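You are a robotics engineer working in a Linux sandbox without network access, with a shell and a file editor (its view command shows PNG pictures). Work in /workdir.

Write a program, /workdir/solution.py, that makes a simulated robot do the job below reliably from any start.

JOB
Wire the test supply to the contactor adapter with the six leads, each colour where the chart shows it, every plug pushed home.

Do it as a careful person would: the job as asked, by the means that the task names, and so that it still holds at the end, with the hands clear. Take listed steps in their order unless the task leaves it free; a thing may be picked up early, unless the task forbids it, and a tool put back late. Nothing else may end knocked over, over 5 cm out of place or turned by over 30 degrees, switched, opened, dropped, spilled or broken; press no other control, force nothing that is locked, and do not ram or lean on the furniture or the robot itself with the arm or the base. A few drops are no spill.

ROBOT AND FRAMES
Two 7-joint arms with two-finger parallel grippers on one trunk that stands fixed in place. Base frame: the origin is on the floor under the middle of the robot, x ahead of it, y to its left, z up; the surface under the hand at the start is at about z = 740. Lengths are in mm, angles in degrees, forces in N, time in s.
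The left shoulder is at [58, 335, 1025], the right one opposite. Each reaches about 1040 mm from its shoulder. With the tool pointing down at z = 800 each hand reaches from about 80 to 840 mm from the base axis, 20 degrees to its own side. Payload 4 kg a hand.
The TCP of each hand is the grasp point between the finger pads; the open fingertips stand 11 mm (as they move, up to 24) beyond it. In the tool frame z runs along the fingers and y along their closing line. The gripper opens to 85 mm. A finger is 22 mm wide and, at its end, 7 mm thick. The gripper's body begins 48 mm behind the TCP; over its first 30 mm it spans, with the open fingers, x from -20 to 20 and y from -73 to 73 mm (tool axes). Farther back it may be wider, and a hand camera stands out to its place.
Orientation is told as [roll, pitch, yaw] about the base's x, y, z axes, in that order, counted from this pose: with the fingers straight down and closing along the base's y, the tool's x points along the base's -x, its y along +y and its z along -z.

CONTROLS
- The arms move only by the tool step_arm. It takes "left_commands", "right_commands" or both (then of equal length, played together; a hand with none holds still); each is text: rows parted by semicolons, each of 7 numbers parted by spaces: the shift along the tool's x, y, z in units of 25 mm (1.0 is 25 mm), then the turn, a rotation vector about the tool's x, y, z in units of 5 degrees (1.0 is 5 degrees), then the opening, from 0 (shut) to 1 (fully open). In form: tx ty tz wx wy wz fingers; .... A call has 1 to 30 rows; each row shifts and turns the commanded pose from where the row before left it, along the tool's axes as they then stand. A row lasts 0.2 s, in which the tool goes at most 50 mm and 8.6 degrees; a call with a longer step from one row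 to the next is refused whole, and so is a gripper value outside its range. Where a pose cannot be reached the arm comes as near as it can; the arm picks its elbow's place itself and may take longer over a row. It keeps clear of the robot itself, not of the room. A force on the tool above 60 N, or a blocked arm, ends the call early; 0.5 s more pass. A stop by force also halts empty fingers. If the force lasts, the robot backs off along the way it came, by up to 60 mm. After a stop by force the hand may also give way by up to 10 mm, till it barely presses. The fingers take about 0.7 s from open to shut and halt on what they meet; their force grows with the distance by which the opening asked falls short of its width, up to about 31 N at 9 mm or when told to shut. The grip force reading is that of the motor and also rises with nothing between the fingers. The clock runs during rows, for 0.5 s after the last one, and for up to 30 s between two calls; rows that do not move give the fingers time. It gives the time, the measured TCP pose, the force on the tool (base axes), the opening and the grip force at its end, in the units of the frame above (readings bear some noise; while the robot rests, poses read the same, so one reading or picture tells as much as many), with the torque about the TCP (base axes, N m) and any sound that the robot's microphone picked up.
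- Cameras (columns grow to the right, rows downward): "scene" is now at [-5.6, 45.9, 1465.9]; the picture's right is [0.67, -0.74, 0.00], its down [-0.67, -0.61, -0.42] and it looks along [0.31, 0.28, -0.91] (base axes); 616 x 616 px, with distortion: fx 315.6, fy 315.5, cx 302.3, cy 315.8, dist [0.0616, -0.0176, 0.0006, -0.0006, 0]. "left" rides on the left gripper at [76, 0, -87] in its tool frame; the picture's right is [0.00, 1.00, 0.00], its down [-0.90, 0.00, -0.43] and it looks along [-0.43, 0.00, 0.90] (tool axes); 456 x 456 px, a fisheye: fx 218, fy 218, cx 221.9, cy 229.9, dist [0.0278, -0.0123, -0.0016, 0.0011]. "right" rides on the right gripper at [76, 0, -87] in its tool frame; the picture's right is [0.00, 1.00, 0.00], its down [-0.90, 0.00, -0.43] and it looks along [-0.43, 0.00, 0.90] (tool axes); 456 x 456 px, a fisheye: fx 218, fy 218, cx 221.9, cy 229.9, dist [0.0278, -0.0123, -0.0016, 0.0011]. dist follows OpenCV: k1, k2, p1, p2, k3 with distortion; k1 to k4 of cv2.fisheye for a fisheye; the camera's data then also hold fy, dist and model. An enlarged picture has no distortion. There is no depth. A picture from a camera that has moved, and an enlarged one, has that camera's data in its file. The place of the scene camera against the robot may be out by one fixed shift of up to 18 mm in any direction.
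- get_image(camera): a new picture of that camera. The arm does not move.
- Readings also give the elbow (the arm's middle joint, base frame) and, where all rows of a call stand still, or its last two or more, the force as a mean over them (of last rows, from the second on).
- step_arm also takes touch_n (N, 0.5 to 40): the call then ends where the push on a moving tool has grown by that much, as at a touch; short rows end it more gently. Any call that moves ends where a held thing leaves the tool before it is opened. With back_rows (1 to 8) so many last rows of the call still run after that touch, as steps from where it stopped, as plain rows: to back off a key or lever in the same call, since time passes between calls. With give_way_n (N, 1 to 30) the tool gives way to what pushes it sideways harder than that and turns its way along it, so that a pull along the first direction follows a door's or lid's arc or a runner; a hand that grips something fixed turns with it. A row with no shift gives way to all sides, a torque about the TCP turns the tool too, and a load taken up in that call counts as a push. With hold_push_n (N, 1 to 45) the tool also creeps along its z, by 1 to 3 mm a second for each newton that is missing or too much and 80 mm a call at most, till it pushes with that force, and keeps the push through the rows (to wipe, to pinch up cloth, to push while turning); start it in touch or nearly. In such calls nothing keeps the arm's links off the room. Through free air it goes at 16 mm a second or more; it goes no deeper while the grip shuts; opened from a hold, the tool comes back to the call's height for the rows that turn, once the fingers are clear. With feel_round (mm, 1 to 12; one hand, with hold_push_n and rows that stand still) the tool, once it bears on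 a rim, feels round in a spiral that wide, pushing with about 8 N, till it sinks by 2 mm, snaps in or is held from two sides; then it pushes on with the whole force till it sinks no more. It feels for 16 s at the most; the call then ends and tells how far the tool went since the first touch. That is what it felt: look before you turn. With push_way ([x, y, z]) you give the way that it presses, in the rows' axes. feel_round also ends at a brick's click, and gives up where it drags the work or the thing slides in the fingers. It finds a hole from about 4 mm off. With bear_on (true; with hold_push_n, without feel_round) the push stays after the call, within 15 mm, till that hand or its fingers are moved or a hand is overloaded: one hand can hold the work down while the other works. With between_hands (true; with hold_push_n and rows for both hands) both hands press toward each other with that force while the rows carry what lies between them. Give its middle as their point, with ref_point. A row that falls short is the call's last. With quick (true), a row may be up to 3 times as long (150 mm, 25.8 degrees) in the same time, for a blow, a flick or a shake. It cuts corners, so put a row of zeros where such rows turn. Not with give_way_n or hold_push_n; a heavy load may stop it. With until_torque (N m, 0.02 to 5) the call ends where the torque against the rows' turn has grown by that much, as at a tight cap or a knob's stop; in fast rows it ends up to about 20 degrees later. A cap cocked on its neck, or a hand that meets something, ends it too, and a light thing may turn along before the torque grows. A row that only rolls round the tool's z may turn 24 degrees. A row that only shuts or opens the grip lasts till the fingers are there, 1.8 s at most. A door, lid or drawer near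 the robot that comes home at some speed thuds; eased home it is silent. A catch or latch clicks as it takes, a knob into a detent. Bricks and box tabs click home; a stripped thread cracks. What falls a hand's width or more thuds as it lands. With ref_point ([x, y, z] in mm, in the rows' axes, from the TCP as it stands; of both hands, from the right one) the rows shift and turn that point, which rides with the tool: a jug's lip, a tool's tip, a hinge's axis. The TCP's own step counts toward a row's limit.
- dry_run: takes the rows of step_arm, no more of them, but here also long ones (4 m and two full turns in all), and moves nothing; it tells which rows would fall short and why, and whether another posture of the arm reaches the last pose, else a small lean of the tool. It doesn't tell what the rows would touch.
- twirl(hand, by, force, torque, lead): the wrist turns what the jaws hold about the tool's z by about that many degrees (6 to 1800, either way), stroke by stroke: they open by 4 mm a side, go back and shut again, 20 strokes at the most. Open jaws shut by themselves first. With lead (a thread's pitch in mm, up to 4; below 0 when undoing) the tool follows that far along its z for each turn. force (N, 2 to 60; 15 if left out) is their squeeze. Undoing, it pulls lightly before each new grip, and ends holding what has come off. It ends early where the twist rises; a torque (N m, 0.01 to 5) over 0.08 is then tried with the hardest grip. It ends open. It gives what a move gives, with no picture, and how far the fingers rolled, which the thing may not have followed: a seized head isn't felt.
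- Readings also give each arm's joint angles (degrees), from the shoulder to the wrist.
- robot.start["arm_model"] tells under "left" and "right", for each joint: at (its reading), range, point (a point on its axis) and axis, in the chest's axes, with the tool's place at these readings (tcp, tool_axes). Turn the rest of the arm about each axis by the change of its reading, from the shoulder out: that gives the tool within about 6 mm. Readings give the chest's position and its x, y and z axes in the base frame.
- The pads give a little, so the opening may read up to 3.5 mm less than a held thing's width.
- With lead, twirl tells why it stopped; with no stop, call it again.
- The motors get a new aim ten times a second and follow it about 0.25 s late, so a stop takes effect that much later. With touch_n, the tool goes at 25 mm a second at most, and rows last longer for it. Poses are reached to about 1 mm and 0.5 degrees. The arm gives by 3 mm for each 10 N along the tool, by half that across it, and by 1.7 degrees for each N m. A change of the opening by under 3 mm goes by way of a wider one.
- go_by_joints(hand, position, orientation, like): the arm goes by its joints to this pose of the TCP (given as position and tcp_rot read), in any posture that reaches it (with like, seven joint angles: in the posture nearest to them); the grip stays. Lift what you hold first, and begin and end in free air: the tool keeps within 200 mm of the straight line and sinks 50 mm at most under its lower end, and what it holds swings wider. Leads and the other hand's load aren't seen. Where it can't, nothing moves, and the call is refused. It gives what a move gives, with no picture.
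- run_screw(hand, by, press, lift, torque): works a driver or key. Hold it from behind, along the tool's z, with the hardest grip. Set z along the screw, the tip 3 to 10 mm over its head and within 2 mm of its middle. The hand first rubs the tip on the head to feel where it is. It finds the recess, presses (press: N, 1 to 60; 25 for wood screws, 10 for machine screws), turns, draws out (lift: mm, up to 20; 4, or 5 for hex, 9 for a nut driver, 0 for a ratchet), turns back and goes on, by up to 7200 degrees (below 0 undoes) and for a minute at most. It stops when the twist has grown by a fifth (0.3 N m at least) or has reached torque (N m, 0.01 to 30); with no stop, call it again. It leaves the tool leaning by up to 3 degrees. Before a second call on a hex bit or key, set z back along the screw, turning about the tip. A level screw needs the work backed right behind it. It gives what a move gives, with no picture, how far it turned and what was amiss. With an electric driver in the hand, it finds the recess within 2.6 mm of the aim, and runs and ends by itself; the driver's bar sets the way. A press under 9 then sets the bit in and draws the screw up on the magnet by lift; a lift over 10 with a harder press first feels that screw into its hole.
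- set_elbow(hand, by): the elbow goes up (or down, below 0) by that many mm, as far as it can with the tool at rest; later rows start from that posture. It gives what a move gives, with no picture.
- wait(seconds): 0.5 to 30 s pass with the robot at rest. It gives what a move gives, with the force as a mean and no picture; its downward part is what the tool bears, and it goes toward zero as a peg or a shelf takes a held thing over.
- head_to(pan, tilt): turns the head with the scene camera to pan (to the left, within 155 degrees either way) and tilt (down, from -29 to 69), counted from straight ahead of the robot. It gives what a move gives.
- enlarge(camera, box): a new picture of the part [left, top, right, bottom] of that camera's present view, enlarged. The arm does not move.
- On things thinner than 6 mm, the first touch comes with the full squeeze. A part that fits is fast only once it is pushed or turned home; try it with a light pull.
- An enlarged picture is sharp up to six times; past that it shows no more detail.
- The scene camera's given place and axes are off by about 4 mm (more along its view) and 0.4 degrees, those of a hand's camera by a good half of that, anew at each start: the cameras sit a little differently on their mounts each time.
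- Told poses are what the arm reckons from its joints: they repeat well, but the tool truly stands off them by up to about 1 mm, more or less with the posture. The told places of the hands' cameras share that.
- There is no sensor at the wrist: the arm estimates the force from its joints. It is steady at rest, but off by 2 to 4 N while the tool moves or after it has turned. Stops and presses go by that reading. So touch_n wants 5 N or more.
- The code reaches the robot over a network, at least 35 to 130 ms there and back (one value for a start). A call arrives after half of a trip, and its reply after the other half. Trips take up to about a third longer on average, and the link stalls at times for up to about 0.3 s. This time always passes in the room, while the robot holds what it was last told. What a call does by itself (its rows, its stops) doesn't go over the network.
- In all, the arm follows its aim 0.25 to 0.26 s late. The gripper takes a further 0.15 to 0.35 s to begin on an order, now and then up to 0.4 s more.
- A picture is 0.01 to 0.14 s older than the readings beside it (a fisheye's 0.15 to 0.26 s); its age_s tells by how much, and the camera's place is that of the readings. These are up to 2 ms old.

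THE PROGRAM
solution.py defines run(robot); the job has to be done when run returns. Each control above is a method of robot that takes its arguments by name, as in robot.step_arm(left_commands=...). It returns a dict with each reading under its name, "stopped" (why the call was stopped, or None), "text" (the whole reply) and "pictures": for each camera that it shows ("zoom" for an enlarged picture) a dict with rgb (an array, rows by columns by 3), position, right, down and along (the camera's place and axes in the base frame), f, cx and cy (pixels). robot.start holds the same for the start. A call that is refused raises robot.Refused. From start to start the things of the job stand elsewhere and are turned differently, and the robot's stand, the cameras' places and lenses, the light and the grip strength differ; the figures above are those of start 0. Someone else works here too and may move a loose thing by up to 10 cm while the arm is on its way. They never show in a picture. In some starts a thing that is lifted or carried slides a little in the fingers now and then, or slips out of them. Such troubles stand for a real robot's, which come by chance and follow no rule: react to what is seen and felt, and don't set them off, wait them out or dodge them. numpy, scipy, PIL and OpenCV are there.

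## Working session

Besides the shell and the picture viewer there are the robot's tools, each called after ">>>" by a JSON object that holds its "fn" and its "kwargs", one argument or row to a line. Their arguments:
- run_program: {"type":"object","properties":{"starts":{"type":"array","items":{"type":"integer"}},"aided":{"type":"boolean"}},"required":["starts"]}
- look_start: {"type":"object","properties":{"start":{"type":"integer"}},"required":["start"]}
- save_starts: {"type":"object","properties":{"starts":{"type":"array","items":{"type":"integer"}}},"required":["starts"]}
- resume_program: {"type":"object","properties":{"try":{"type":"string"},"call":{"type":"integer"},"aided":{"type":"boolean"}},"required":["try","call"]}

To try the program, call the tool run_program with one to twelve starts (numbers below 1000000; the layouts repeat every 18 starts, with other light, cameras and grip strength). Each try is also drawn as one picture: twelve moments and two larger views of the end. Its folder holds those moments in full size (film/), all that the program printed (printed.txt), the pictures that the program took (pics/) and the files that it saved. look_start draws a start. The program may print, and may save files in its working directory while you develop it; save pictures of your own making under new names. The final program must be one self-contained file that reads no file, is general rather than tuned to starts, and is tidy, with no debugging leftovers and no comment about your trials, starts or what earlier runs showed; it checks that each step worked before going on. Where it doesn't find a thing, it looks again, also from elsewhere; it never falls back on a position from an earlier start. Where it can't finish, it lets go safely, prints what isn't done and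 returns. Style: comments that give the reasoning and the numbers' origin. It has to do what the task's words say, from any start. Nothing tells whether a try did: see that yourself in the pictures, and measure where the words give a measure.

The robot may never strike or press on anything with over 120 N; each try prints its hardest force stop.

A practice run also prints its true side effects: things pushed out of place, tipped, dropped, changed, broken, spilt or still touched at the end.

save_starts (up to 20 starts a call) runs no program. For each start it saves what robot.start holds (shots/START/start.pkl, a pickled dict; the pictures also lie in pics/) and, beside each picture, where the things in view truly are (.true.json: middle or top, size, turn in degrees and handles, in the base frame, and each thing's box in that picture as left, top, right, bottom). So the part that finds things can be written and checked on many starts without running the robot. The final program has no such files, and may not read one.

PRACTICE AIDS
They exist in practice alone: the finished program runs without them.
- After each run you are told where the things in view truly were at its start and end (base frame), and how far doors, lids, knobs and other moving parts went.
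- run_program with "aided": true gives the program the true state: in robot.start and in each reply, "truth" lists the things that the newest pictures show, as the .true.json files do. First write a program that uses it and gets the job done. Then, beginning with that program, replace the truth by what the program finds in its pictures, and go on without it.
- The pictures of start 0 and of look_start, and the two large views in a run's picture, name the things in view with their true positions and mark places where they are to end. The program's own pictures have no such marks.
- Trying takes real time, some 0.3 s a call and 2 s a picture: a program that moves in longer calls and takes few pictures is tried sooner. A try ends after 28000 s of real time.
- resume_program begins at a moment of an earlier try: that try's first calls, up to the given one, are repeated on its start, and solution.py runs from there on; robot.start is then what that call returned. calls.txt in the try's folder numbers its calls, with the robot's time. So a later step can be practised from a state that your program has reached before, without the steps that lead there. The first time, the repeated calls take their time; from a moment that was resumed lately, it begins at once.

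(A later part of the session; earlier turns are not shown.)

```bash
cd /workdir && sed -n 300,570p src/p7_job.py
```

```text
    def sight_hanging(self, hand, colour, expected, reach):
        """Where to grip the hanging plug, or None."""
        for wider in (reach, 85):
            middle = expected + (BODY_MIDDLE - GRIP_AT) * UP
            plug, merit = find_hanging_plug(self.body.zoom(hand, middle, wider + 32), colour, middle, wider)
            if merit > 0.38:
                return plug.at(GRIP_AT)
        return None

    def sight_held(self, hand, colour, fresh=False):
        """The plug in a hand as its camera sees it now, and that picture."""
        tcp, axes = self.body.tool(hand)
        if fresh:
            self.in_hand[hand] = Plug(GRIP + (BODY_MIDDLE - GRIP_AT) * UP @ axes, UP @ axes)
        expected = Plug(tcp + axes @ self.in_hand[hand].middle, axes @ (self.in_hand[hand].axis * [1, 0, 1]))
        view = self.body.zoom(hand, expected.at(24), 47)
        plug, merit = find_held_plug(view, colour, expected)
        # One picture gives the lean toward the camera only to about 3 degrees, so it is averaged.
        plug = Plug(plug.middle, plug.axis + expected.axis * (not fresh)) if merit > 0.33 else expected
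        self.in_hand[hand] = Plug((plug.middle - tcp) @ axes, plug.axis @ axes)
        return plug, view

    def check_grip(self, hand):
        """An upright plug must sit well in the pads and stand out far enough to go home."""
        plug, axes = self.in_hand[hand], tool_axes(pose((0, 0, 0), 0, TILT))
        ahead, _, above = axes @ (plug.at(GRIP_AT) - GRIP)
        if not (-11 < ahead < 8 and -7 < above < 6 and abs((axes @ plug.axis)[0]) < np.sin(np.radians(14))):
            self.body.holds[hand] = ASKEW

    def catch(self, hand, colour):
        """Take the plug that hangs in front of, or between, a hand's open fingers."""
        body, stance, seen = self.body, self.stances[hand], []
        for _ in range(9):
            expected = np.mean(seen[-3:], 0) if seen else self.station
            place = self.sight_hanging(hand, colour, expected, 25 if seen else 40)
            if place is None:
                if self.is_at(hand, stance.watching):
                    raise Trouble(f"the free {colour} plug does not hang at the station")
                body.opening[hand], seen = 70, []        # a finger may hide it
                body.glide({hand: stance.watching}, 1.0, rest=3)
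                continue
            if seen and np.linalg.norm(place - body.pose(hand)[:3]) < 3.5:
                break
            seen.append(place)           # a swinging plug is awaited in the middle of its swing
            body.count_from_here(hand)
            body.glide({hand: pose(np.mean(seen[-3:], 0), *stance.catching[3:])}, 0.6, ease=0.5, rest=1)
        body.grip(hand, UPRIGHT)
        self.sight_held(hand, colour, fresh=True)
        self.check_grip(hand)

    def catch_free_plug(self, colour):
        (holder,) = self.body.holds
        hand, stance = OTHER[holder], self.stances[OTHER[holder]]
        self.raise_lead(holder)
        self.body.set_fingers(hand, 55)
        self.travel(hand, stance.waiting, [stance.watching, stance.catching], self.approaches.rolls[hand])
        self.body.glide({hand: stance.watching}, 0.6)
        self.catch(hand, colour)

    def take_anew(self, hand, colour):
        """Let a hand's plug hang from the other hand, and take it again upright."""
        body, stances, other = self.body, self.stances, OTHER[hand]
        moves = [{h: stances[h].abreast for h in HANDS}] if body.aim[hand][2] > body.aim[other][2] - 200 else []
        # A flat plug lies across the hand: its cable end has to come under the other hand.
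        low = stances[hand].catching
        self.carry(*moves, {other: stances[other].holding[body.holds[other]],
                            hand: shifted(low, -14 * (body.holds[hand] == FLAT) * level(low[3]))})
        body.let_go(hand, 48)
        self.catch(hand, colour)

    # Plugging in

    def sight_panel(self, hand):
        """Correct a panel's place with its hand's camera."""
        panel = self.bench.panels[hand]
        free = 6 - sum(owner == hand for owner, _ in self.filled)
        # With few sockets free the search stays under half their spacing, lest one be taken for the next.
        panel, rings = fit_panel(self.body.zoom(hand, panel.middle, 95), panel, 34 if free == 6 else 19)
        if rings >= 0.5 * free:
            self.bench.panels[hand] = panel
            self.sighted.add(hand)
        elif free == 6:
            raise Trouble(f"the {BOX[hand]}'s sockets are not where they were seen")

    def line_up(self, hand, colour):
        """Bring the plug upright with its tip 4 mm over the socket; gives the tip's height."""
        body, index = self.body, self.socket_of(hand, colour)[1]
        for look in range(4):
            plug, view = self.sight_held(hand, colour)
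            self.check_grip(hand)
            if body.holds[hand] != UPRIGHT:
                raise Trouble(f"the {colour} plug slid in the {hand} hand")
            panel, rings = fit_panel(view, self.bench.panels[hand], 3)
            if look and rings > 0.6:
                self.bench.panels[hand] = panel
            goal = body.pose(hand)
            lean = np.degrees(np.arcsin(plug.axis @ level(goal[3])))
            if abs(lean) > 4:            # a picture gives the lean to about 2.5 degrees
                goal[4] = np.clip(goal[4] + lean, TILT - 8, TILT + 8)
            tip = tcp_of(goal) + tool_axes(goal) @ self.in_hand[hand].at(0)
            miss = self.bench.panels[hand].sockets[index] + 4 * UP - tip
            goal = shifted(goal, miss)
            body.count_from_here(hand)
            body.glide({hand: goal}, 0.2 + np.linalg.norm(miss) / 70, rest=1)
            if np.linalg.norm(miss) < 2:
                break
        return 4 + body.pose(hand)[2] - goal[2]

    def press(self, hand, depth):
        """Tell the hand to go down, then take the load off.

        The leaning hand gives by 0.55 mm for each newton, so going 10 mm too far presses with 18 N.
        """
        body = self.body
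        slack = body.aim[hand][2] - body.pose(hand)[2]
        body.nudge(hand, -depth * UP, depth / 20)
        body.nudge(hand, (body.pose(hand)[2] + slack - body.aim[hand][2]) * UP)

    def find_hole(self, hand, colour):
        """Get the pin a few mm into its socket; gives the hand's height with the tip on the rim."""
        body = self.body
        for _ in range(3):
            height = self.line_up(hand, colour)
            rim = body.pose(hand)[2] - height
            self.press(hand, height + 6)         # the first 8 mm take 3 N; a pin that missed stays on the rim
            if rim - body.pose(hand)[2] < 2.8:
                body.play({hand: np.zeros((3, 6))}, hold_push_n=14, feel_round=4,
                          push_way=(-UP @ body.told[hand][1]).tolist())
                body.count_from_here(hand)
                body.check_holds()
            if rim - body.pose(hand)[2] >= 2.8:
                return rim
            body.nudge(hand, 10 * UP, rest=1)
        body.holds[hand] = ASKEW
        self.sighted.discard(hand)
        raise Trouble(f"the {colour} plug did not enter the {BOX[hand]}")

    def plug_in(self, hand, colour):
        body, before = self.body, len(self.body.sounds)

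        def home():
            return any("snap" in sound for sound in body.sounds[before:])

        try:
            rim = self.find_hole(hand, colour)
            for again in range(4):
                if again and not home():
                    # A plug held askew stops short; set free, it stands up straight in its socket.
                    body.let_go(hand)
                    body.grip(hand, UPRIGHT)
                if not home():       # the last 6 mm take 10 N
                    self.press(hand, np.clip(PIN - rim + body.pose(hand)[2], 0, PIN) + 10 + again)
            if not home():
                body.holds[hand] = ASKEW
                raise Trouble(f"the {colour} plug did not snap home in the {BOX[hand]}")
        except Trouble:
            if hand in body.holds:
                body.nudge(hand, 40 * UP, 1.0)
            elif home():
                self.filled.add(self.socket_of(hand, colour))
            raise
        self.filled.add(self.socket_of(hand, colour))
        self.leave_plug(hand)

    def leave_plug(self, hand):
        self.body.let_go(hand)
        self.withdraw(hand, 45, [-tool_axes(self.body.aim[hand])[:, 2]])
        self.rest(hand)

    def carry_over(self, colour):
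        """Take both upright plugs from the station to over the boxes."""
        moves = [{hand: self.spread(hand, colour) for hand in HANDS}]
        if abs(self.body.aim["left"][2] - self.body.aim["right"][2]) > 200:
            moves.insert(0, {hand: self.stances[hand].abreast for hand in HANDS})
        self.carry(*moves)

    def connect(self, hand, colour):
        """From over the boxes, seat a hand's plug and take the hand away."""
        if hand not in self.sighted:
            self.sight_panel(hand)
        near = {hand: self.over_socket(hand, colour, 35)}
        self.body.prepare(near, {hand: self.over_socket(hand, colour, -PIN)})
        self.body.glide(near, ease=0.5)
        self.plug_in(hand, colour)

    # The whole job

    def next_step(self, colour):
        """Whatever brings a lead nearer to its sockets from the state that it is in."""
        body = self.body
        seated = [hand for hand in HANDS if self.socket_of(hand, colour) in self.filled]
        unready = [hand for hand, how in body.holds.items() if how != UPRIGHT]
        if seated and body.holds and not unready:
            self.connect(OTHER[seated[0]], colour)
        elif seated:
            self.pull_out(seated[0], colour)
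        elif not body.holds:
            self.pick_up(colour)
        elif len(body.holds) == 1:
            self.catch_free_plug(colour)
        elif unready:
            self.take_anew(min(unready, key=lambda hand: body.aim[hand][2]), colour)
        else:
            self.carry_over(colour)
            self.connect("right", colour)

    def is_wired(self, colour):
        return all(self.socket_of(hand, colour) in self.filled for hand in HANDS)

    def wire(self, colour):
        """Take one lead from wherever it is to both its sockets; it ends with empty hands."""
        body, mishaps, stuck = self.body, 0, 0
        for _ in range(5 * MISHAPS):
            if self.is_wired(colour) or mishaps == MISHAPS:
                break
            holds = dict(body.holds)
            # A step that has failed twice without changing anything will not work from here.
            worked = attempt(self.put_down) if stuck >= 2 and holds else attempt(self.next_step, colour)
            mishaps += not worked
            stuck = 0 if worked or holds != body.holds else stuck + 1
        if body.holds and not attempt(self.put_down):
            for hand in list(body.holds):
                body.let_go(hand)

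    def doubtful_plugs(self):
        """The sockets whose plug the scene camera misses, or sees higher than the others.  It measures
        that to about 0.8 mm unless a cable is in the way."""
        attempt(self.rest, *HANDS)
        view = self.body.zoom("scene", self.bench.point(0, 0, 15), 160)
        rises = {(hand, index): plug_rise(view, self.wiring[hand][index], self.surveyed[hand].sockets[index])
                 for hand, index in self.filled}
        usual = np.median([0, *(rise for rise in rises.values() if rise is not None)])
        # A plug that has snapped home pops as it leaves its seat, so without a pop there is less to fear.
        limit = usual + (2 if any("pop" in sound for sound in self.body.sounds) else 5)
        return sorted(socket for socket, rise in rises.items() if rise is None or rise > limit)

    def push_home(self, hand, index):
        """Press a plug once more, held so high that its whole pin could still go in."""
        self.grip_seated(hand, self.wiring[hand][index], 5)
        try:
            for _ in range(3):
                before = self.body.pose(hand)[2]
                self.press(hand, 11)
                if before - self.body.pose(hand)[2] < 1.5:
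                    break
        finally:
            self.leave_plug(hand)

    def wire_all(self):
        """Wire and inspect, up to three times over; gives the sockets that are not in order."""
        order = self.approaches.order(self.wiring)
        for _ in range(3):
            for colour in order:
                self.wire(colour)
            heard = len(self.body.sounds)
            faults = {socket for socket in self.doubtful_plugs() if not attempt(self.push_home, *socket)}
            faults |= set(itertools.product(HANDS, range(6))) - self.filled
            if not faults and not any("pop" in sound for sound in self.body.sounds[heard:]):
                break
        attempt(self.rest, *HANDS)
        return sorted(faults)
```

```bash
cd /workdir && for f in ed.py env.py spy.py full.py few.py x1.py mk.sh tr.sh mont.py mocks.sh; do echo "=== $f"; cat dev/$f; done
```

```text
=== ed.py
def sub(f,a,b):
    import glob
    f=f if '/' in f else glob.glob(f'src/{f}*.py')[0]
    s=open(f).read(); assert s.count(a)==1,(f,s.count(a),a); open(f,'w').write(s.replace(a,b))
def between(f,a,z,b):
    """replace from a up to (not including) z"""
    import glob
    f=f if '/' in f else glob.glob(f'src/{f}*.py')[0]
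    s=open(f).read(); assert s.count(a)==1,(f,s.count(a),a); i=s.index(a); j=s.index(z,i+len(a)) if z else len(s); open(f,'w').write(s[:i]+b+s[j:])
=== env.py
import pickle,time,glob,json,sys
for f in sorted(glob.glob('src/p*.py')): exec(compile(open(f).read(),f,'exec'))
sys.path.insert(0,'dev')
from mont import mont,log
np.set_printoptions(precision=1,suppress=True,linewidth=220)
def shot(s): return pickle.load(open(f'shots/{s}/start.pkl','rb'))
exec(open('dev/draw.py').read())
=== spy.py
import pickle,time,sys
class Spy:
    """development only: logs calls and pictures"""
    def __init__(s,robot,verbose=True):
        s.r=robot; s.start=robot.start; s.Refused=robot.Refused; s.log=[]; s.t0=time.time(); s.last=robot.start; s.truth=robot.start.get('truth'); s.f=open('trace.txt','w'); s.n=0; s.verbose=verbose
    def __getattr__(s,name):
        def call(**kw):
            fr=sys._getframe(1); tags=[]
            while fr and len(tags)<2:
                if fr.f_code.co_name not in('play','glide','zoom','snap','<genexpr>','<listcomp>','call'): tags.append(fr.f_code.co_name)
                fr=fr.f_back
            s.n+=1
            try: r=getattr(s.r,name)(**kw)
            except s.Refused as e:
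                s.n-=1; s.say(f'   REFUSED {name} {tags} { {k:np.round(v).tolist() if isinstance(v,list) else str(v)[:50] for k,v in kw.items()} } {e}',False); raise
            s.truth=r.get('truth',s.truth)
            line=f"#{s.n} [{time.time()-s.t0:.0f}|{r.get('time',s.last['time'])}] {name[:5]} {'<'.join(tags)}"
            if 'left_position' in r:
                s.last=r
                for h in('left','right'):
                    if h+'_commands' in kw or kw.get('hand')==h:
                        line+=f" | {h[0]} {r[h+'_position']} {np.round(r[h+'_tcp_rot'][1:]).astype(int).tolist()} F{r[h+'_force']} w{r[h+'_gripper_width']} q{np.round(r[h+'_joint angles']).astype(int).tolist()}".replace(', ',',')
                known=('time','left_','right_','chest','head','left joints allow','right joints allow')
                line+=''.join(' !! '+l[:160] for l in r['text'].split('\n') if not l.startswith(known))
            for c,p in r.get('pictures',{}).items():
                p=dict(p); p.update(tag=tags[0],cam=kw.get('camera'),truth=r.get('truth'),state={k:v for k,v in s.last.items() if k not in('pictures','text','truth','arm_model')}); line+=f' pic{len(s.log)}'
                p['png']=cv2.imencode('.png',p.pop('rgb'))[1]; s.log.append(p)
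            s.say(line,s.verbose); return r
        return call
    def say(s,line,show=True):
        print(line,file=s.f,flush=True)
        if show: print(line)
    def plugs(s,name): return [t for t in s.truth or [] if t['name']==name+' plug']
    def tr(s,name): s.say('     '+str([(t['centre'],t.get('tilt')) for t in s.plugs(name)]),s.verbose)
    def save(s): pickle.dump(s.log,open('log.pkl','wb'))
=== full.py
_run=run
def run(robot):
    global print
    import builtins,traceback
    spy=Spy(robot,False); globals()['SPY']=spy
    def say(*a,**k):
        if 'file' in k: return builtins.print(*a,**k)
        builtins.print(f'#{spy.n}',*a); builtins.print('>>>',*a,file=spy.f,flush=True)
    print=say
    def logged(name,show):
        f=globals()[name]
        def g(*a,**k):
            r=f(*a,**k)
            with np.printoptions(precision=2,suppress=True): spy.say('      '+name+' '+show(r,*a),False)
            return r
        globals()[name]=g
    def tru(c,p):
        T=[np.array(t['centre']) for t in spy.plugs(c)]
        return f' off {min((p.at(29)-t for t in T),key=np.linalg.norm).round(1)}' if T else ''
    logged('find_hanging_plug',lambda r,v,c,e,reach:f'{c} {r[0].middle.round(1)} ax {r[0].axis} merit {r[1]:.2f} vs expected {(r[0].middle-e).round(1)}'+tru(c,r[0]))
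    logged('find_held_plug',lambda r,v,c,e:f'{c} {r[0].middle.round(1)} ax {r[0].axis} merit {r[1]:.2f} vs expected {(r[0].middle-e.middle).round(1)}'+tru(c,r[0]))
    logged('find_lying_plugs',lambda r,v,c,*a:c+' '+'; '.join(f'{p.middle.round(1)} hd {heading_of(p.axis):.0f} cl {p.clutter:.2f}'+tru(c,p) for p in r))
    logged('fit_panel',lambda r,v,p,reach:f'{r[0].middle.round(1)} hd {r[0].heading:.1f} rings {r[1]:.1f} moved {(r[0].middle-p.middle).round(1)}')
    logged('plug_rise',lambda r,v,c,s:f'{c} {r}')
    _wire=Job.wire
    def wire(s,c):
        spy.say(f'===== {c}',False); _wire(s,c); spy.save()
    Job.wire=wire
    try: MAIN(spy)
    except Exception: print(traceback.format_exc()[-1500:])
    finally: spy.save()
def MAIN(robot):
    _run(robot)
=== few.py
MISHAPS=5
=== x1.py
def run(robot):
    spy=Spy(robot,False)
    body=Body(spy)
    def pics(): body.zoom('right',np.array([480,50,880.]),130)
    body.nudge('left',[-29,0,34.8],0.6); pics()
    print(body.nudge('left',[-24,0,66],0.6,touch_n=6),body.reading['left_force'],body.reading['text'][-300:]); pics()
    print(body.nudge('left',[5,0,-15],0.6))
    for _ in range(3):
        print(body.nudge('left',[-5,40,0],0.6,touch_n=6),body.reading['left_force']); pics()
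    print(body.nudge('left',[-5,0,60],0.6,touch_n=6),body.reading['left_force']); pics()
    print(body.sounds)
    spy.save()
=== mk.sh
#!/bin/bash
# dev build: parts + spy + experiment
cd /workdir; cat src/p*.py dev/spy.py "$@" > solution.py; python3 -m py_compile solution.py
=== tr.sh
#!/bin/bash
# tr.sh RUN FROM TO [q]
f=$(ls /workdir/runs/$1*/trace.txt | head -1)
awk -v a=$2 -v b=$3 '/^#/{n=substr($1,2)+0} n>=a&&n<=b' $f | if [ "$4" = q ]; then sed 's/step_ //; s/find_//; s/_plug//' | grep -v "enlar\|REFUSED" | cut -c1-260; else sed 's/ q\[[^]]*\]//g; s/step_ //; s/find_//; s/_plug//; s/\[[0-9]*|/[/' | grep -v "enlar\|REFUSED" | cut -c1-170; fi | head -70
=== mont.py
import sys,pickle,cv2,numpy as np,glob
def mont(ims,cols=4,size=456,out='tmp/a.png',labels=None):
    t=[]
    for k,i in enumerate(ims):
        f=size/max(i.shape[:2]); i=cv2.resize(i,None,fx=f,fy=f,interpolation=cv2.INTER_AREA)
        o=np.zeros((size,size,3),np.uint8); o[:min(size,i.shape[0]),:min(size,i.shape[1])]=i[:size,:size]
        cv2.putText(o,str(labels[k]) if labels else str(k),(4,16),0,0.5,(0,255,255),1,cv2.LINE_AA); t.append(o)
    while len(t)%cols: t.append(np.zeros_like(t[0]))
    cv2.imwrite(out,np.vstack([np.hstack(t[i:i+cols]) for i in range(0,len(t),cols)]))
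class Pic(dict):
    def __missing__(s,k):
        if k!='rgb': raise KeyError(k)
        return cv2.imdecode(s['png'],1)
def log(n,start='*'): return [Pic(p) for p in pickle.load(open(sorted(glob.glob('runs/%03d_start%s/log.pkl'%(n,start)))[0],'rb'))]
if __name__=='__main__':
    a=sys.argv[1].split('_')
    L=log(int(a[0]),*a[1:])
    idx=eval(sys.argv[2]) if len(sys.argv)>2 and sys.argv[2] else range(len(L))
    if isinstance(idx,str): idx=[i for i,p in enumerate(L) if idx in p['tag']]
    mont([L[i]['rgb'][...,::-1].copy() for i in idx],int(sys.argv[3]) if len(sys.argv)>3 else 4,int(sys.argv[4]) if len(sys.argv)>4 else 456,labels=[f"{i} {L[i]['tag']} {L[i].get('cam','')}" for i in idx])
=== mocks.sh
#!/bin/bash
cd /workdir; export OMP_NUM_THREADS=1 OPENBLAS_NUM_THREADS=1
(timeout 570 python3 dev/mock.py "list($1)[::2]" $2 > tmp/m1.txt 2>&1 &  timeout 570 python3 dev/mock.py "list($1)[1::2]" $2 > tmp/m2.txt 2>&1; wait); cat tmp/m1.txt tmp/m2.txt | uniq | sed 's/<wire//g; s/catch_free_plug/cfp/g; s/move_both/mb/g' | tr -d "'" | cut -c1-360
```

```bash
cd /workdir && cat dev/mock.py; echo ======; cat dev/mockslip.py; echo =====; cat dev/ends.py; ls runs; nproc
```

```text
"""kinematic mock: runs Job with stubbed vision on the saved layouts"""
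exec(open('dev/env.py').read())
import os
def layout(s):
    f=f'tmp/layout{s}.pkl'
    if not os.path.exists(f):
        st=shot(s); T={}
        for cam in('scene','left','right'):
            t=json.load(open(f'shots/{s}/pics/000_{cam}.true.json')); t=t if isinstance(t,list) else t.get('things',t)
            for x in t: T[(x['name'],tuple(x.get('centre',[0])))]=x
        PM={0:((540,433),(546,272)),3:((531,381),(541,222)),14:((525,69),(531,-84)),16:((558,66),(558,-87)),11:((624,69),(639,-81)),13:((638,74),(639,-79)),1:((753,63),(640,-46)),2:((753,-66),(645,-185)),4:((750,-75),(640,-186)),5:((711,-102),(602,-223)),7:((717,-108),(615,-228)),8:((756,-81),(645,-192)),9:((708,-39),(588,-140)),10:((729,-48),(615,-144)),12:((722,-183),(612,-292)),17:((762,-142),(641,-248))}
        if s not in PM:
            c=spot_panels(View(st['pictures']['scene'])); a=c[0]; b=min(c[1:],key=lambda p:abs(np.linalg.norm(p.middle-a.middle)-155)+3*abs(a.local(p.middle)[0]))
            PM[s]=sorted([a.middle[:2],b.middle[:2]],key=lambda m:-m[1]); print(s,PM[s])
        u=0 if s in(0,3,11,13,14,16) else -45
        pan=[([*m,785.],u) for m in PM[s]]
        plugs={c:[(np.array(x['centre'])-2*level(x['yaw']+90.),-level(x['yaw']+90.)) for x in T.values() if x['name']==c+' plug'] for c in COLOURS}
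        for c in COLOURS:
            if len(plugs[c])<2:
                m=np.array([x['centre'] for x in T.values() if x['name']==c+' lead'][0]); m[2]=746.5
                plugs[c]=[(m+105*level(float(u))+k*level(u+90.),-level(float(u))) for k in(22,-22)]
        pickle.dump((pan,plugs),open(f,'wb'))
    return pickle.load(open(f,'rb'))
class Mock:
    class Refused(Exception): pass
    def __init__(s,n):
        s.start=shot(n); s.r=dict(s.start); chest=np.array(s.start['chest position'])
        s.arms={h:Arm(s.start['arm_model'][h],chest) for h in HANDS}; s.q={h:np.radians([s.start[h+'_joint angles']]) for h in HANDS}
        s.cmd={h:toolof({'state':s.start},h) for h in HANDS}; s.t=0; s.w={h:85. for h in HANDS}; s.worst={}; s.job=None; s.nj=0; s.pics=0; s.ev=[]; s.hook=None
        for h in HANDS: s.q[h]=s.arms[h].follow(s.q[h],s.p5(*s.cmd[h]),8)[0]
    def p5(s,tcp,ax):
        hd=heading_of(ax[:,1])-90; return pose(tcp+ax@GRIP,hd,np.degrees(np.arctan2(ax[:,2]@level(hd),-ax[2,2])))
    def tag(s):
        f=sys._getframe(1); t=[]
        while f:
            if isinstance(f.f_locals.get('self'),Job): t.append(f.f_code.co_name+(':'+f.f_locals['colour'] if f.f_code.co_name=='wire' else ''))
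            f=f.f_back
        return '<'.join(t)
    def audit(s,hands):
        B={h:s.arms[h].balls(s.q[h])[0] for h in HANDS}; vals={'arms':gap_between(*B.values())}; tag=s.tag()
        for h in hands:
            vals['-strain']=min(vals.get('-strain',0),-s.arms[h].strain(s.q[h])[0]); vals['mast']=min(vals.get('mast',999),gap_between(B[h],s.arms[h].mast))
            if s.job and s.job.bench and not tag.startswith(('press','plug_in','pull_out','find_hole','leave_plug','grip_seated','put_down')) and s.cmd[h][0][2]>780: vals['room']=min(vals.get('room',999),s.job.bench.gap(B[h][6:],s.job.filled))
        if s.job and len(s.job.body.holds)==2: vals['-span']=-np.linalg.norm(s.p5(*s.cmd['left'])[:3]-s.p5(*s.cmd['right'])[:3])
        for k,v in vals.items():
            if v<s.worst.get(k,(1e9,))[0]: s.worst[k]=(round(float(v),1),tag)
    def reply(s,text='',stopped=None):
        r=dict(s.r,text=text,stopped=stopped,time=s.t)
        for h in HANDS:
            r[h+'_position']=s.cmd[h][0].tolist(); r[h+'_tcp_rot']=Rotation.from_matrix(s.cmd[h][1]@FINGERS_DOWN).as_euler('xyz',degrees=True).tolist()
            r[h+'_joint angles']=np.degrees(s.q[h][0]).tolist(); r[h+'_gripper_width']=s.w[h]
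        return r
    def step_arm(s,**kw):
        rows={h:np.array([[float(v) for v in r.split()] for r in kw[h+'_commands'].split(';')]) for h in HANDS if h+'_commands' in kw}; text=''
        n=len(next(iter(rows.values()))); assert n<=30
        for i in range(n):
            for h,R in rows.items():
                assert np.linalg.norm(R[i,:3])*25<=50 and np.linalg.norm(R[i,3:6])*5<=8.6
                p,a=s.cmd[h]; s.cmd[h]=(p+a@R[i,:3]*25,a@Rotation.from_rotvec(R[i,3:6]*5,degrees=True).as_matrix())
                s.w[h]=R[i,6]*85 if R[i,6]>0 else (13. if s.w[h]>1 else 0.)
                mid=s.p5(p,a); mid=mid+change_between(mid,s.p5(*s.cmd[h]))/2
                s.q[h],_=s.arms[h].follow(s.q[h],mid,2); s.q[h],short=s.arms[h].follow(s.q[h],s.p5(*s.cmd[h]),4)
                if short[0]>3: s.ev.append('SHORT '+s.tag())
            if any(np.abs(R[i,:6]).max()>0 for R in rows.values()): s.audit(rows)
            s.t+=.2
            if s.hook and s.hook(s): s.t+=.6; return s.reply('','stopped: slip')
        s.t+=.6
        if s.tag().startswith('press') and any(s.p5(*s.cmd[h])[2]<785+27 for h in rows): text='heard: snap'
        return s.reply(text)
    def go_by_joints(s,hand,position,orientation,like):
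        q1=np.radians([like]); q0=s.q[hand]; s.nj+=1; s.t+=.7+np.degrees(np.abs(q1-q0).max())/20
        if s.job.body.holds.get(hand): s.ev.append(f'joints-holding {np.degrees(np.abs(q1-q0).max()):.0f} '+s.tag())
        for q in np.linspace(q0,q1,15):
            s.q[hand]=q; t,a=s.arms[hand].forward(q)[:2]; s.cmd[hand]=(t[0],a[0]); s.audit([hand])
        s.cmd[hand]=(np.array(position),Rotation.from_euler('xyz',orientation,degrees=True).as_matrix()@FINGERS_DOWN)
        return s.reply()
    def wait(s,seconds): s.t+=seconds; return s.reply()
    def head_to(s,**k): return s.reply()
    def get_image(s,camera): s.pics+=1; return {'pictures':{camera:s.start['pictures'][camera]}}
    def enlarge(s,camera,box): s.pics+=1; return {'pictures':{'zoom':s.start['pictures'][camera]}}
_reach=Body.reach
def reach_dbg(self,hand,goal,then=(),*a,**k):
    try: return _reach(self,hand,goal,then,*a,**k)
    except NoWay:
        arm=self.arms[hand]; q=arm.postures(goal); own=[float(arm.easiest(p)[0]) for p in [goal,*then]]
        tr=arm.track(q,path_through([goal,*then]))[1][-1].min() if len(q) else None
        self.robot.ev.append(f"NOWAY {self.robot.tag()} {hand} from {self.aim[hand]} to {goal} q{np.degrees(self.joints(hand))[0].round()} static {np.array(own)} tracked {tr} straight {self.cost_of([{hand:goal}]):.1f} strain {arm.track(self.joints(hand),path_through([self.aim[hand],goal]))[1][-1]}"); raise
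Body.reach=reach_dbg
_prep=Body.prepare
def prep_dbg(self,*moves):
    try: return _prep(self,*moves)
    except NoWay:
        self.robot.ev.append(f"NOPREP {self.robot.tag()} {self.cost_of(moves):.0f} "+' '.join(f"{h} {self.aim[h]}>{moves[-1][h]} q{np.degrees(self.joints(h))[0].round()} {self.arms[h].track(self.joints(h),path_through([self.aim[h]]+[m[h] for m in moves]))[1][-1]}" for h in moves[0])); raise
Body.prepare=prep_dbg
def play(n,hook=None,jitter=0):
    pan,plugs=layout(n); G=globals(); rng=np.random.default_rng(jitter); d=np.r_[rng.uniform(-15,15,2),0]*(jitter>0)
    pan=[(np.array(m)+d,u) for m,u in pan]
    G['spot_panels']=lambda v:[Panel(*pan[0])]; G['find_panels']=lambda v,n:[Panel(*p) for p in pan]
    G['read_chart']=lambda v,b:{'left':['brown','black','grey','blue','green','red'],'right':['brown','grey','black','green','blue','red']}
    def lying(v,c,near,reach,height=740):
        P=[Plug(p[0]+d,p[1]) for p in plugs[c] if np.abs(p[0]-near)[:2].max()<reach]
        for p in P: p.clutter=rng.uniform(0,.1,2)*(jitter>0)
        return P
    G['find_lying_plugs']=lying; G['find_hanging_plug']=lambda v,c,e,r:(Plug(e,UP),.7); G['find_held_plug']=lambda v,c,e:(e,.6); G['plug_rise']=lambda *a:0.; G['fit_panel']=lambda v,p,r:(p,6); G['mount_error']=lambda *a:np.zeros(3)
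    m=Mock(n); m.hook=hook; j=Job(m); m.job=j; t0=time.time(); order=(); fail=0
    try:
        j.survey(); order=j.approaches.order(j.wiring)
        for c in order: j.wire(c)
        if len(j.filled)<12: raise Trouble('unfinished')
    except Trouble as e: print('  FAIL',e); fail=1
    print(n,f'{time.time()-t0:.0f}s cpu, sim {m.t:.0f}, joints {m.nj}, pics {m.pics}',' '.join(c[:4] for c in order),j.bench.local(j.station)[:2],[(round(t.catching[3]-j.bench.heading),round(t.holding[FLAT][3]-j.bench.heading)) for t in j.stances.values()],list(j.approaches.rolls.values()))
    W={k:v for k,v in m.worst.items() if v[0]<{'arms':25,'-strain':-5,'mast':30,'room':8,'-span':-312}[k]}; W and print('    ',W)
    if m.ev: E=list(dict.fromkeys(m.ev));  [print('    ',e) for e in [e for e in E if e[0]!='j' and (fail or not e.startswith('NOWAY travel<catch'))][:2]]
    return j,m
if __name__=='__main__':
    for n in eval(sys.argv[1]): layout(n)
    for n in eval(sys.argv[1]): play(n,jitter=int(sys.argv[2]) if len(sys.argv)>2 else 0); sys.stdout.flush()
======
__name__='x'
exec(open('dev/mock.py').read())
import builtins,collections
for n in eval(sys.argv[1]):
    rng=np.random.default_rng(n+100*int(sys.argv[2])); C=collections.Counter()
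    def hook(m):
        H=list(m.job.body.holds) if m.job else []
        if H and rng.random()<0.004:
            h=rng.choice(H)
            if m.w[h]>9: m.w[h]=0.; return True
    def print(*a):
        if str(a[0]).startswith('Setback'): C['slip' if 'slipped' in a[0] else a[0][9:]]+=1
        else: builtins.print(*a)
    play(n,hook,int(sys.argv[2])); builtins.print('    ',dict(C))
=====
import sys; sys.path.insert(0,'dev')
from mont import *
R=eval(sys.argv[1]); ims=[]
for n,s in R:
    ims.append([p for p in log(n,s) if p['tag']=='doubtful_plugs'][0]['rgb'][...,::-1].copy())
mont(ims,int(sys.argv[2]),int(sys.argv[3]),labels=R)
002_start14
003_start14
004_start14
005_start14
006_start14
007_start14
008_start14
009_start14
010_start14
011_start14
012_start0
012_start12
012_start13
012_start17
013_start14
014_start14
015_start14
016_start14
017_start2
018_start2
019_start2
020_start2
021_start2
022_start2
023_start12
024_start3
025_start14
025_start3
026_start19
026_start22
026_start34
026_start35
027_start34
028_start34
2
```

```bash
cd /workdir && python3 dev/mont.py 28 "" 3 456; cat runs/028*/printed.txt | cut -c1-300; dev/tr.sh 026_start34 440 480
```

```text
False [0.0, 0.8, -2.4] 0.0]
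chest position: [0.2, 0.2, 1024.9]
chest axes: [[1.0, 0.0, -0.0001], [0.0, 1.0, 0.0], [0.0001, 0.0, 1.0]]
head pan, tilt: [12.1, 62.6]
stopped in row 2 (left hand): the force on the tool changed by as much as was asked; the commanded pose now lies on the row's line, as far along as the tool got
True
True [1.8, -0.8, -2.4]
True [-1.1, 0.3, -0.3]
True [0.1, -1.2, -0.7]
True [-0.2, 0.8, 0.5]
[]
      hanging green [419.5  16.5 836.6] ax [-0.02 -0.14  0.99] merit 0.63 vs expected [-0.9  1.4  0.5] off [ 0.5  0.8 -1.4]
#441 [717.9] set_fingers<grip | l [411.9,18.3,856.0] [-40,-20] F[-0.7,1.4,-0.4] w12.9
      held green [418.5  16.5 836.2] ax [ 0. -0.  1.] merit 0.51 vs expected [-1.8  1.2 -0.1] off [-0.5  1.5 -0.8]
#443 [720.2] carry<carry_over | l [378.4,89.3,1006.3] [-22,-20] F[0.4,0.3,-0.9] w12.9 | r [380.0,-88.3,1005.9] [-22,20] F[2.8,-6.5,2.3] w13.3
#444 [721.9] carry<carry_over | l [468.9,120.6,962.5] [-15,0] F[-0.5,0.3,-0.2] w12.9 | r [468.8,-88.8,962.0] [-15,-4] F[1.9,-5.7,1.7] w13.3
#445 [723.6] connect<next_step | r [498.1,-40.2,870.3] [-40,-4] F[0.8,-6.4,2.2] w13.3
      held green [504.5 -40.1 852.6] ax [-0.03  0.    1.  ] merit 0.60 vs expected [-0.2 -0.2  0. ] off [-0.4 -0.1 -0.4]
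      fit_panel [532.5 -82.9 783.8] hd -0.4 rings 1.0 moved [ 0.5  0.8 -0.5]
#447 [725.4] line_up<hole | r [498.8,-42.0,836.8] [-40,-4] F[1.1,-5.2,3.8] w13.3
      held green [505.9 -42.1 818.9] ax [0.03 0.01 1.  ] merit 0.57 vs expected [ 0.8 -0.  -0.2] off [-0.1 -0.1 -0.1]
      fit_panel [532.3 -83.8 784.3] hd -0.3 rings 2.1 moved [ 0.3 -0.  -0.1]
#449 [726.7] line_up<hole | r [500.7,-41.3,837.3] [-40,-4] F[0.4,-5.2,3.8] w13.3
#450 [728.0] nudge<press | r [500.7,-41.2,832.0] [-40,-4] F[-1.0,-6.1,12.2] w13.3
#451 [728.8] nudge<press | r [501.1,-41.6,832.0] [-40,-4] F[-0.3,-5.0,5.0] w13.3
#452 [732.0] hole<plug_in | r [499.3,-40.8,824.2] [-41,-3] F[1.1,-5.2,3.8] w13.3 !! the right tool went since the first touch: [-1.7, 1.1, -7.5] !! stopped in row 3 (righ
#453 [733.4] nudge<press | r [499.5,-41.1,819.1] [-42,-4] F[-3.1,-9.2,20.8] w13.3 !! heard: snap
#454 [734.3] nudge<press | r [499.7,-41.3,819.2] [-41,-4] F[1.1,-5.7,3.4] w13.3
#455 [735.5] set_fingers<let_go | r [499.5,-40.6,819.0] [-41,-4] F[1.7,-4.8,3.3] w23.1
#456 [736.8] withdraw<leave | r [469.3,-38.9,853.2] [-42,-4] F[1.0,-5.8,2.9] w22.8
#457 [738.2] withdraw<rest | r [445.4,-37.8,918.9] [-41,-4] F[2.1,-6.8,3.0] w22.8
#458 [743.5] go_by by_joints<reach | r [381.9,-438.6,1184.3] [0,162] F[1.1,-0.5,-0.1] w22.8
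#459 [745.2] connect<next_step | l [498.4,71.0,866.6] [-40,-1] F[1.2,0.0,0.6] w12.2
      held green [505.5  72.1 846.4] ax [ 0.01 -0.02  1.  ] merit 0.61 vs expected [ 0.2  0.4 -0.4] off [ 0.5  1.2 -1.6]
      fit_panel [532.4  69.7 783.2] hd -0.0 rings 2.9 moved [-0.4  0.5 -0.5]
#461 [747.0] line_up<hole | l [501.7,68.7,838.8] [-40,0] F[-0.2,0.5,1.5] w12.2
      held green [509.1  69.5 818.7] ax [ 0.01 -0.01  1.  ] merit 0.54 vs expected [ 0.4 -0.2  0. ] off [ 0.1  0.5 -1.3]
      fit_panel [533.1  69.6 783.5] hd -0.1 rings 2.8 moved [ 0.3  0.4 -0.3]
#463 [748.3] line_up<hole | l [500.5,68.9,838.9] [-40,0] F[0.4,1.3,1.3] w12.2
#464 [749.6] nudge<press | l [501.2,68.5,830.7] [-40,0] F[2.8,-1.1,3.9] w12.2
#465 [750.4] nudge<press | l [501.3,68.6,830.7] [-40,0] F[3.5,-1.8,0.4] w12.2
#466 [752.0] nudge<press | l [500.5,68.5,821.0] [-41,0] F[-3.1,1.9,20.1] w12.2 !! heard: snap
#467 [752.9] nudge<press | l [500.6,68.6,821.1] [-40,0] F[3.4,-2.0,1.3] w12.2
#468 [754.1] set_fingers<let_go | l [500.2,69.4,820.8] [-40,0] F[0.9,1.0,-0.3] w23.5
#469 [755.4] withdraw<leave | l [471.1,69.0,855.6] [-40,0] F[1.3,-0.5,-1.4] w23.5
#470 [756.8] withdraw<rest | l [447.0,69.3,921.4] [-40,0] F[0.0,0.7,-0.5] w23.5 !! heard: pop
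#471 [762.1] go_by by_joints<reach | l [381.3,441.2,1184.1] [0,-162] F[2.5,-0.8,-1.8] w23.5
===== blue
===== red
      plug_rise grey 2.621808094459655
      plug_rise green -0.39339168046223527
      plug_rise red -5.076257247896087
      plug_rise black 0.5345536324820273
      plug_rise red -0.8061611076380039
      plug_rise black -3.572922869325596
      plug_rise green None
      plug_rise blue -0.9173526882623931
      plug_rise brown 0.3000377758149178
      plug_rise grey 0.12537500816868624
      plug_rise blue -1.2496791687609154
      plug_rise brown 1.045943871374586
#473 [767.9] reach<travel | l [434.8,236.0,1045.3] [0,97] F[1.1,-0.5,-1.0] w23.5
#474 [772.4] reach<travel | l [479.5,32.4,903.7] [-40,-4] F[-1.4,1.4,0.0] w23.5
#475 [774.0] grip_seated<push_home | l [519.1,30.0,859.0] [-40,-4] F[-0.5,0.3,2.4] w23.5
#476 [775.6] grip_seated<push_home | l [548.6,28.9,825.8] [-40,-4] F[-1.9,1.0,1.7] w23.5
#477 [777.1] set_fingers<grip_seated | l [548.3,28.6,825.6] [-40,-4] F[-1.5,-0.5,2.3] w13.3
#478 [777.9] set_fingers<grip | l [548.3,28.6,825.6] [-40,-4] F[-1.6,-0.8,2.5] w13.3
#479 [779.5] nudge<press | l [548.4,28.5,825.2] [-40,-4] F[-1.3,1.0,1.1] w13.3 !! stopped in row 3 (left hand): the held thing left the tool; the commanded pose is now th
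#480 [780.8] set_fingers<let_go | l [549.1,27.7,825.4] [-40,-4] F[-0.9,1.4,0.2] w23.1
```

View /workdir/tmp/a.png

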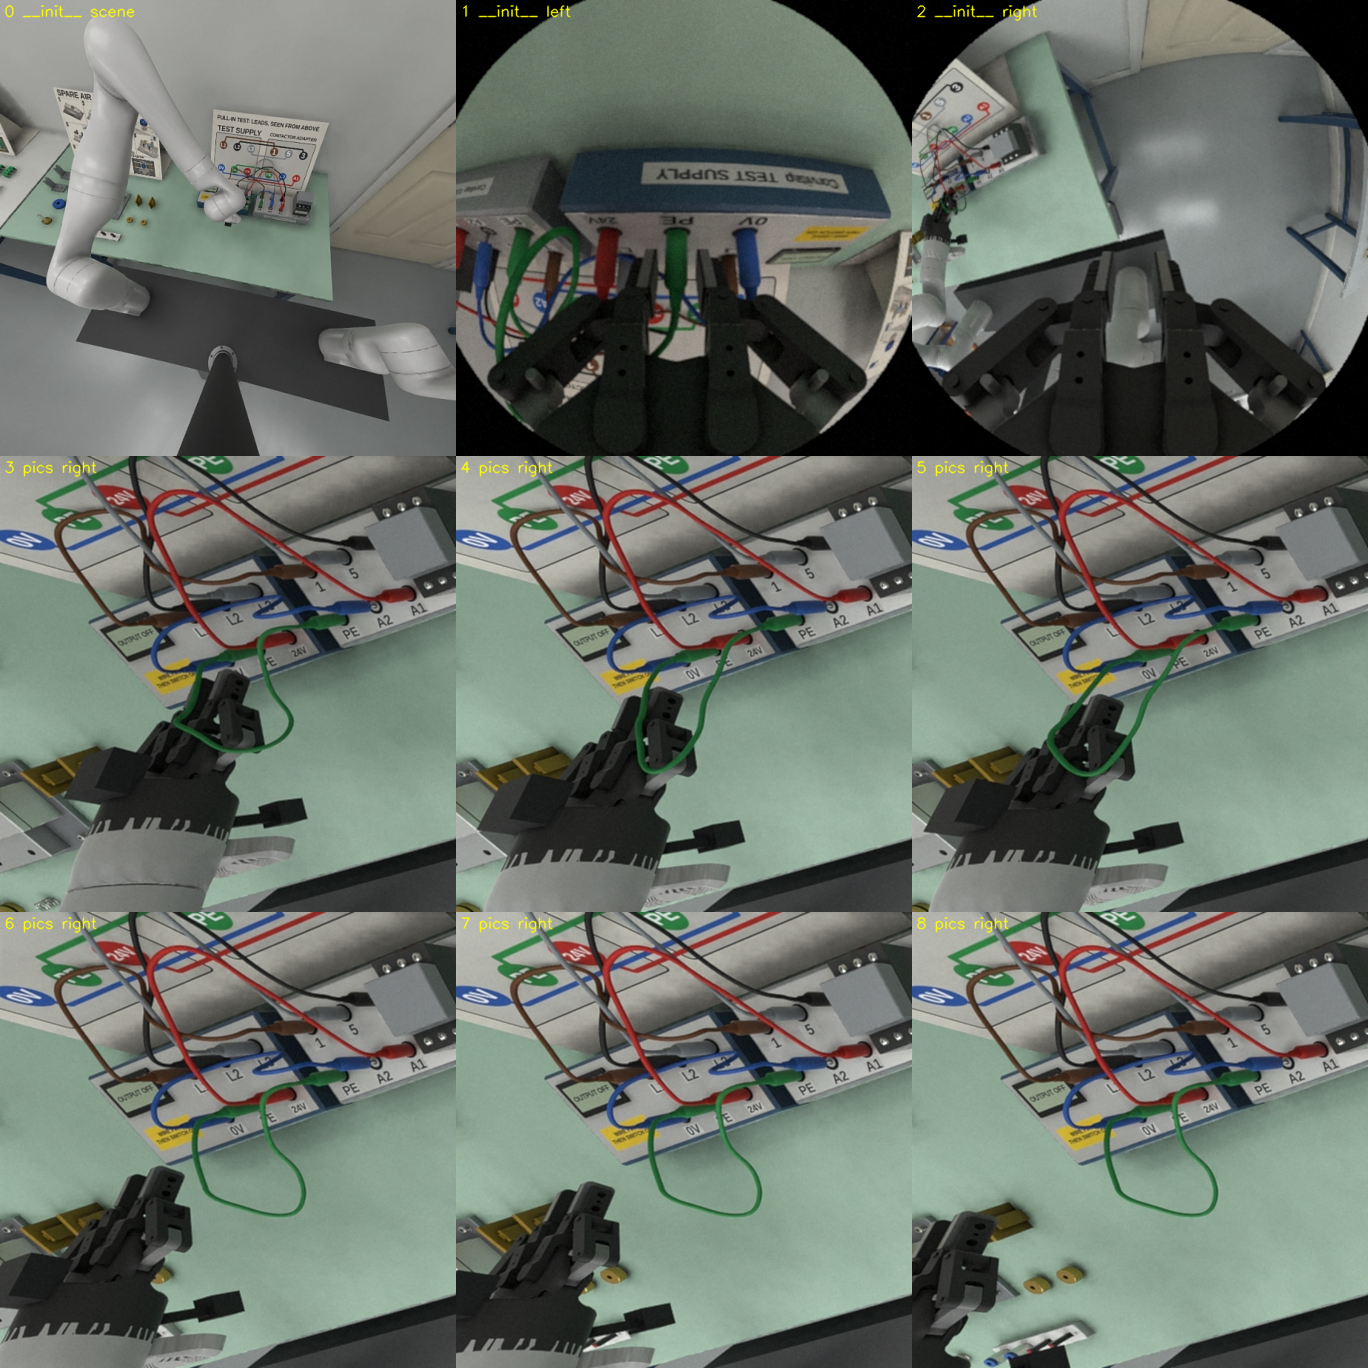

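```bash
cd /workdir && dev/tr.sh 026_start34 479 530; ls runs/026_start34 runs/026_start35
```

```text
#479 [779.5] nudge<press | l [548.4,28.5,825.2] [-40,-4] F[-1.3,1.0,1.1] w13.3 !! stopped in row 3 (left hand): the held thing left the tool; the commanded pose is now th
#480 [780.8] set_fingers<let_go | l [549.1,27.7,825.4] [-40,-4] F[-0.9,1.4,0.2] w23.1
#481 [782.0] withdraw<leave | l [521.9,30.3,860.2] [-29,-4] F[0.3,0.4,0.3] w23.1
#482 [783.4] withdraw<rest | l [504.5,31.5,929.0] [-30,-4] F[0.1,0.1,-0.2] w23.1
#483 [788.9] go_by by_joints<reach | l [381.7,441.1,1183.7] [0,-162] F[2.2,-1.5,-2.4] w23.1
>>> Setback: a move was stopped in row 3 (left hand): the held thing left the tool; the commanded pose is now the measured one.
#484 [793.2] reach<travel | l [410.2,255.5,1045.3] [0,99] F[2.5,0.2,-0.7] w23.1
#485 [797.5] reach<travel | l [428.9,68.8,903.4] [-40,0] F[0.5,-0.4,-0.2] w23.1
#486 [799.2] grip_seated<push_home | l [469.5,69.8,858.7] [-40,0] F[1.7,-0.1,-0.8] w23.1
#487 [801.0] grip_seated<push_home | l [498.6,69.4,825.6] [-40,0] F[0.1,0.5,-0.2] w23.1
#488 [802.4] set_fingers<grip_seated | l [498.7,69.5,825.7] [-40,0] F[-0.6,0.3,-0.9] w0.0
#489 [803.2] set_fingers<grip | l [498.6,69.5,825.7] [-40,0] F[-0.8,0.5,-0.6] w0.0
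#490 [804.7] set_fingers<let_go | l [498.6,69.5,825.7] [-40,0] F[-0.9,0.0,-0.3] w22.8
>>> Setback: the left hand shut to 0.0 mm instead of on a plug.
===== black
===== grey
===== brown
===== green
#491 [806.1] withdraw<rest | l [475.3,69.3,892.0] [-40,0] F[0.1,-1.4,-2.1] w22.8
#492 [810.6] reach<rest | l [431.8,255.0,1039.2] [0,99] F[2.4,-1.0,-1.1] w22.8
#493 [814.8] reach<rest | l [379.7,440.4,1184.9] [0,-162] F[1.7,-2.2,-2.1] w22.8
#494 [819.0] reach<travel | r [408.1,-237.7,1045.3] [0,-101] F[0.9,-2.2,0.1] w22.8
#495 [823.3] reach<travel | r [425.7,-36.8,902.5] [-40,-4] F[2.1,-6.2,2.9] w22.8
#496 [824.9] grip_seated<pull_out | r [466.5,-39.1,857.9] [-40,-4] F[0.3,-5.1,3.7] w22.8
#497 [826.8] grip_seated<pull_out | r [498.2,-41.1,821.4] [-40,-4] F[2.3,-6.2,2.6] w22.8
#498 [828.2] set_fingers<grip_seated | r [497.8,-41.2,821.3] [-40,-4] F[2.2,-6.4,2.1] w12.2
#499 [829.1] set_fingers<grip | r [497.8,-41.2,821.3] [-40,-4] F[2.0,-6.7,2.1] w12.2
#500 [831.4] nudge<pull_out | r [497.8,-41.5,871.9] [-40,-4] F[1.0,-5.3,2.0] w12.2 !! heard: pop
      held green [506.2 -41.8 852.8] ax [-0.05  0.01  1.  ] merit 0.53 vs expected [-0.5  0.3  0.7] off [-0.7  0.2 -0.2]
#502 [833.3] pull_out<next_step | r [466.9,-80.0,959.6] [-15,-4] F[1.7,12.0,-8.0] w12.9
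#503 [844.0] raise_lead<catch_free | r [392.7,-16.7,1193.3] [-18,20] F[0.1,-2.5,-0.6] w12.2 !! heard: thud
#504 [846.9] raise_lead<catch_free | r [393.1,-16.9,1143.1] [-18,20] F[-0.5,-2.6,-0.1] w12.2
#505 [848.1] set_fingers<catch_free | l [379.8,440.2,1184.8] [0,-162] F[1.8,-0.9,-0.8] w54.7
#506 [850.4] go_by by_joints<reach | l [374.8,418.9,1074.4] [-20,156] F[2.4,-0.5,-0.9] w54.7
#507 [852.7] go_by by_joints<reach | l [412.4,369.2,999.0] [-36,102] F[2.5,0.6,-0.3] w54.7
#508 [854.8] go_by by_joints<reach | l [443.1,228.0,933.7] [-41,39] F[1.0,0.3,-0.5] w54.7
#509 [856.9] go_by by_joints<reach | l [347.2,31.4,883.8] [-40,-20] F[1.1,1.6,-0.1] w54.7
#510 [858.9] catch_free<next_step | l [393.7,15.8,864.3] [-40,-20] F[0.0,1.5,-0.9] w54.7
      hanging green [404.5  23.5 829.3] ax [ 0.08 -0.01  1.  ] merit 0.77 vs expected [-31.7  23.1  -4.7] off [ 0.3  0.5 -0.7]
#512 [860.7] catch<catch_free | l [396.5,26.4,848.4] [-40,-20] F[-0.6,-0.3,1.8] w54.7
      hanging green [404.5  23.1 829.5] ax [ 0.08 -0.01  1.  ] merit 0.70 vs expected [-0.6 -0.3  0.3] off [ 0.4  0.1 -0.5]
#514 [862.5] set_fingers<grip | l [396.5,26.3,848.6] [-40,-20] F[-0.2,0.1,1.3] w13.6
      held green [404.9  24.  829.5] ax [ 0.06 -0.01  1.  ] merit 0.61 vs expected [-0.   0.7  0.6] off [ 0.8  1.  -1.5]
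#516 [864.8] carry<carry_over | l [378.4,88.3,1006.1] [-22,-20] F[1.6,-0.4,-0.6] w13.6 | r [380.0,-89.4,1006.2] [-22,20] F[0.3,-1.7,0.1] w12.2
#517 [866.5] carry<carry_over | l [468.3,120.5,961.7] [-15,0] F[-0.5,-0.8,0.2] w13.6 | r [469.2,-89.3,962.8] [-15,-4] F[0.2,-0.9,-0.6] w12.2
#518 [868.2] connect<next_step | r [498.4,-41.7,870.1] [-40,-4] F[-0.4,-0.5,0.1] w12.2
      held green [506.5 -42.  851.4] ax [-0.05  0.01  1.  ] merit 0.59 vs expected [-0.3  0.1  0.4] off [-0.4 -0.  -0.6]
      fit_panel [531.9 -86.4 783.7] hd 0.3 rings 1.0 moved [-0.4 -2.6 -0.6]
#520 [869.9] line_up<hole | r [497.3,-40.6,838.8] [-40,-4] F[-0.6,-1.1,1.5] w12.2
      held green [506. -41. 820.] ax [-0.05  0.01  1.  ] merit 0.57 vs expected [ 0.6 -0.1 -0.1] off [-0.9 -0.   0. ]
      fit_panel [532.6 -86.6 784.6] hd 0.6 rings 2.0 moved [ 0.3 -2.8  0.3]
#522 [871.2] line_up<hole | r [497.2,-44.9,838.4] [-40,-4] F[-0.3,-0.3,1.1] w12.2
      held green [505.2 -44.9 819.7] ax [-0.06  0.01  1.  ] merit 0.56 vs expected [-0.7  0.4  0.1] off [-0.7  0.1 -0.3]
      fit_panel [531.7 -86.7 784.5] hd 0.5 rings 2.2 moved [-0.9 -0.1 -0. ]
#524 [872.5] line_up<hole | r [497.1,-44.8,838.3] [-40,-4] F[-0.4,0.0,1.0] w12.2
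#525 [873.7] nudge<press | r [496.2,-44.8,829.7] [-40,-5] F[-2.4,-1.3,6.0] w12.2
#526 [874.6] nudge<press | r [496.1,-44.9,829.7] [-40,-5] F[-0.9,-0.4,3.8] w12.2
#527 [876.2] nudge<press | r [496.2,-44.9,820.5] [-40,-5] F[-6.3,-5.3,22.2] w12.2 !! heard: snap
#528 [877.0] nudge<press | r [496.5,-45.0,820.6] [-40,-5] F[0.2,-1.2,4.0] w12.2
#529 [878.3] set_fingers<let_go | r [496.6,-44.8,820.6] [-40,-5] F[0.2,-2.9,2.7] w23.5
#530 [879.6] withdraw<leave | r [467.2,-42.5,854.8] [-40,-5] F[0.2,-1.3,0.9] w23.5
runs/026_start34:
calls.txt
film
film.png
log.pkl
pics
printed.txt
solution.py
trace.txt

runs/026_start35:
calls.txt
film
film.png
log.pkl
pics
printed.txt
solution.py
trace.txt
```

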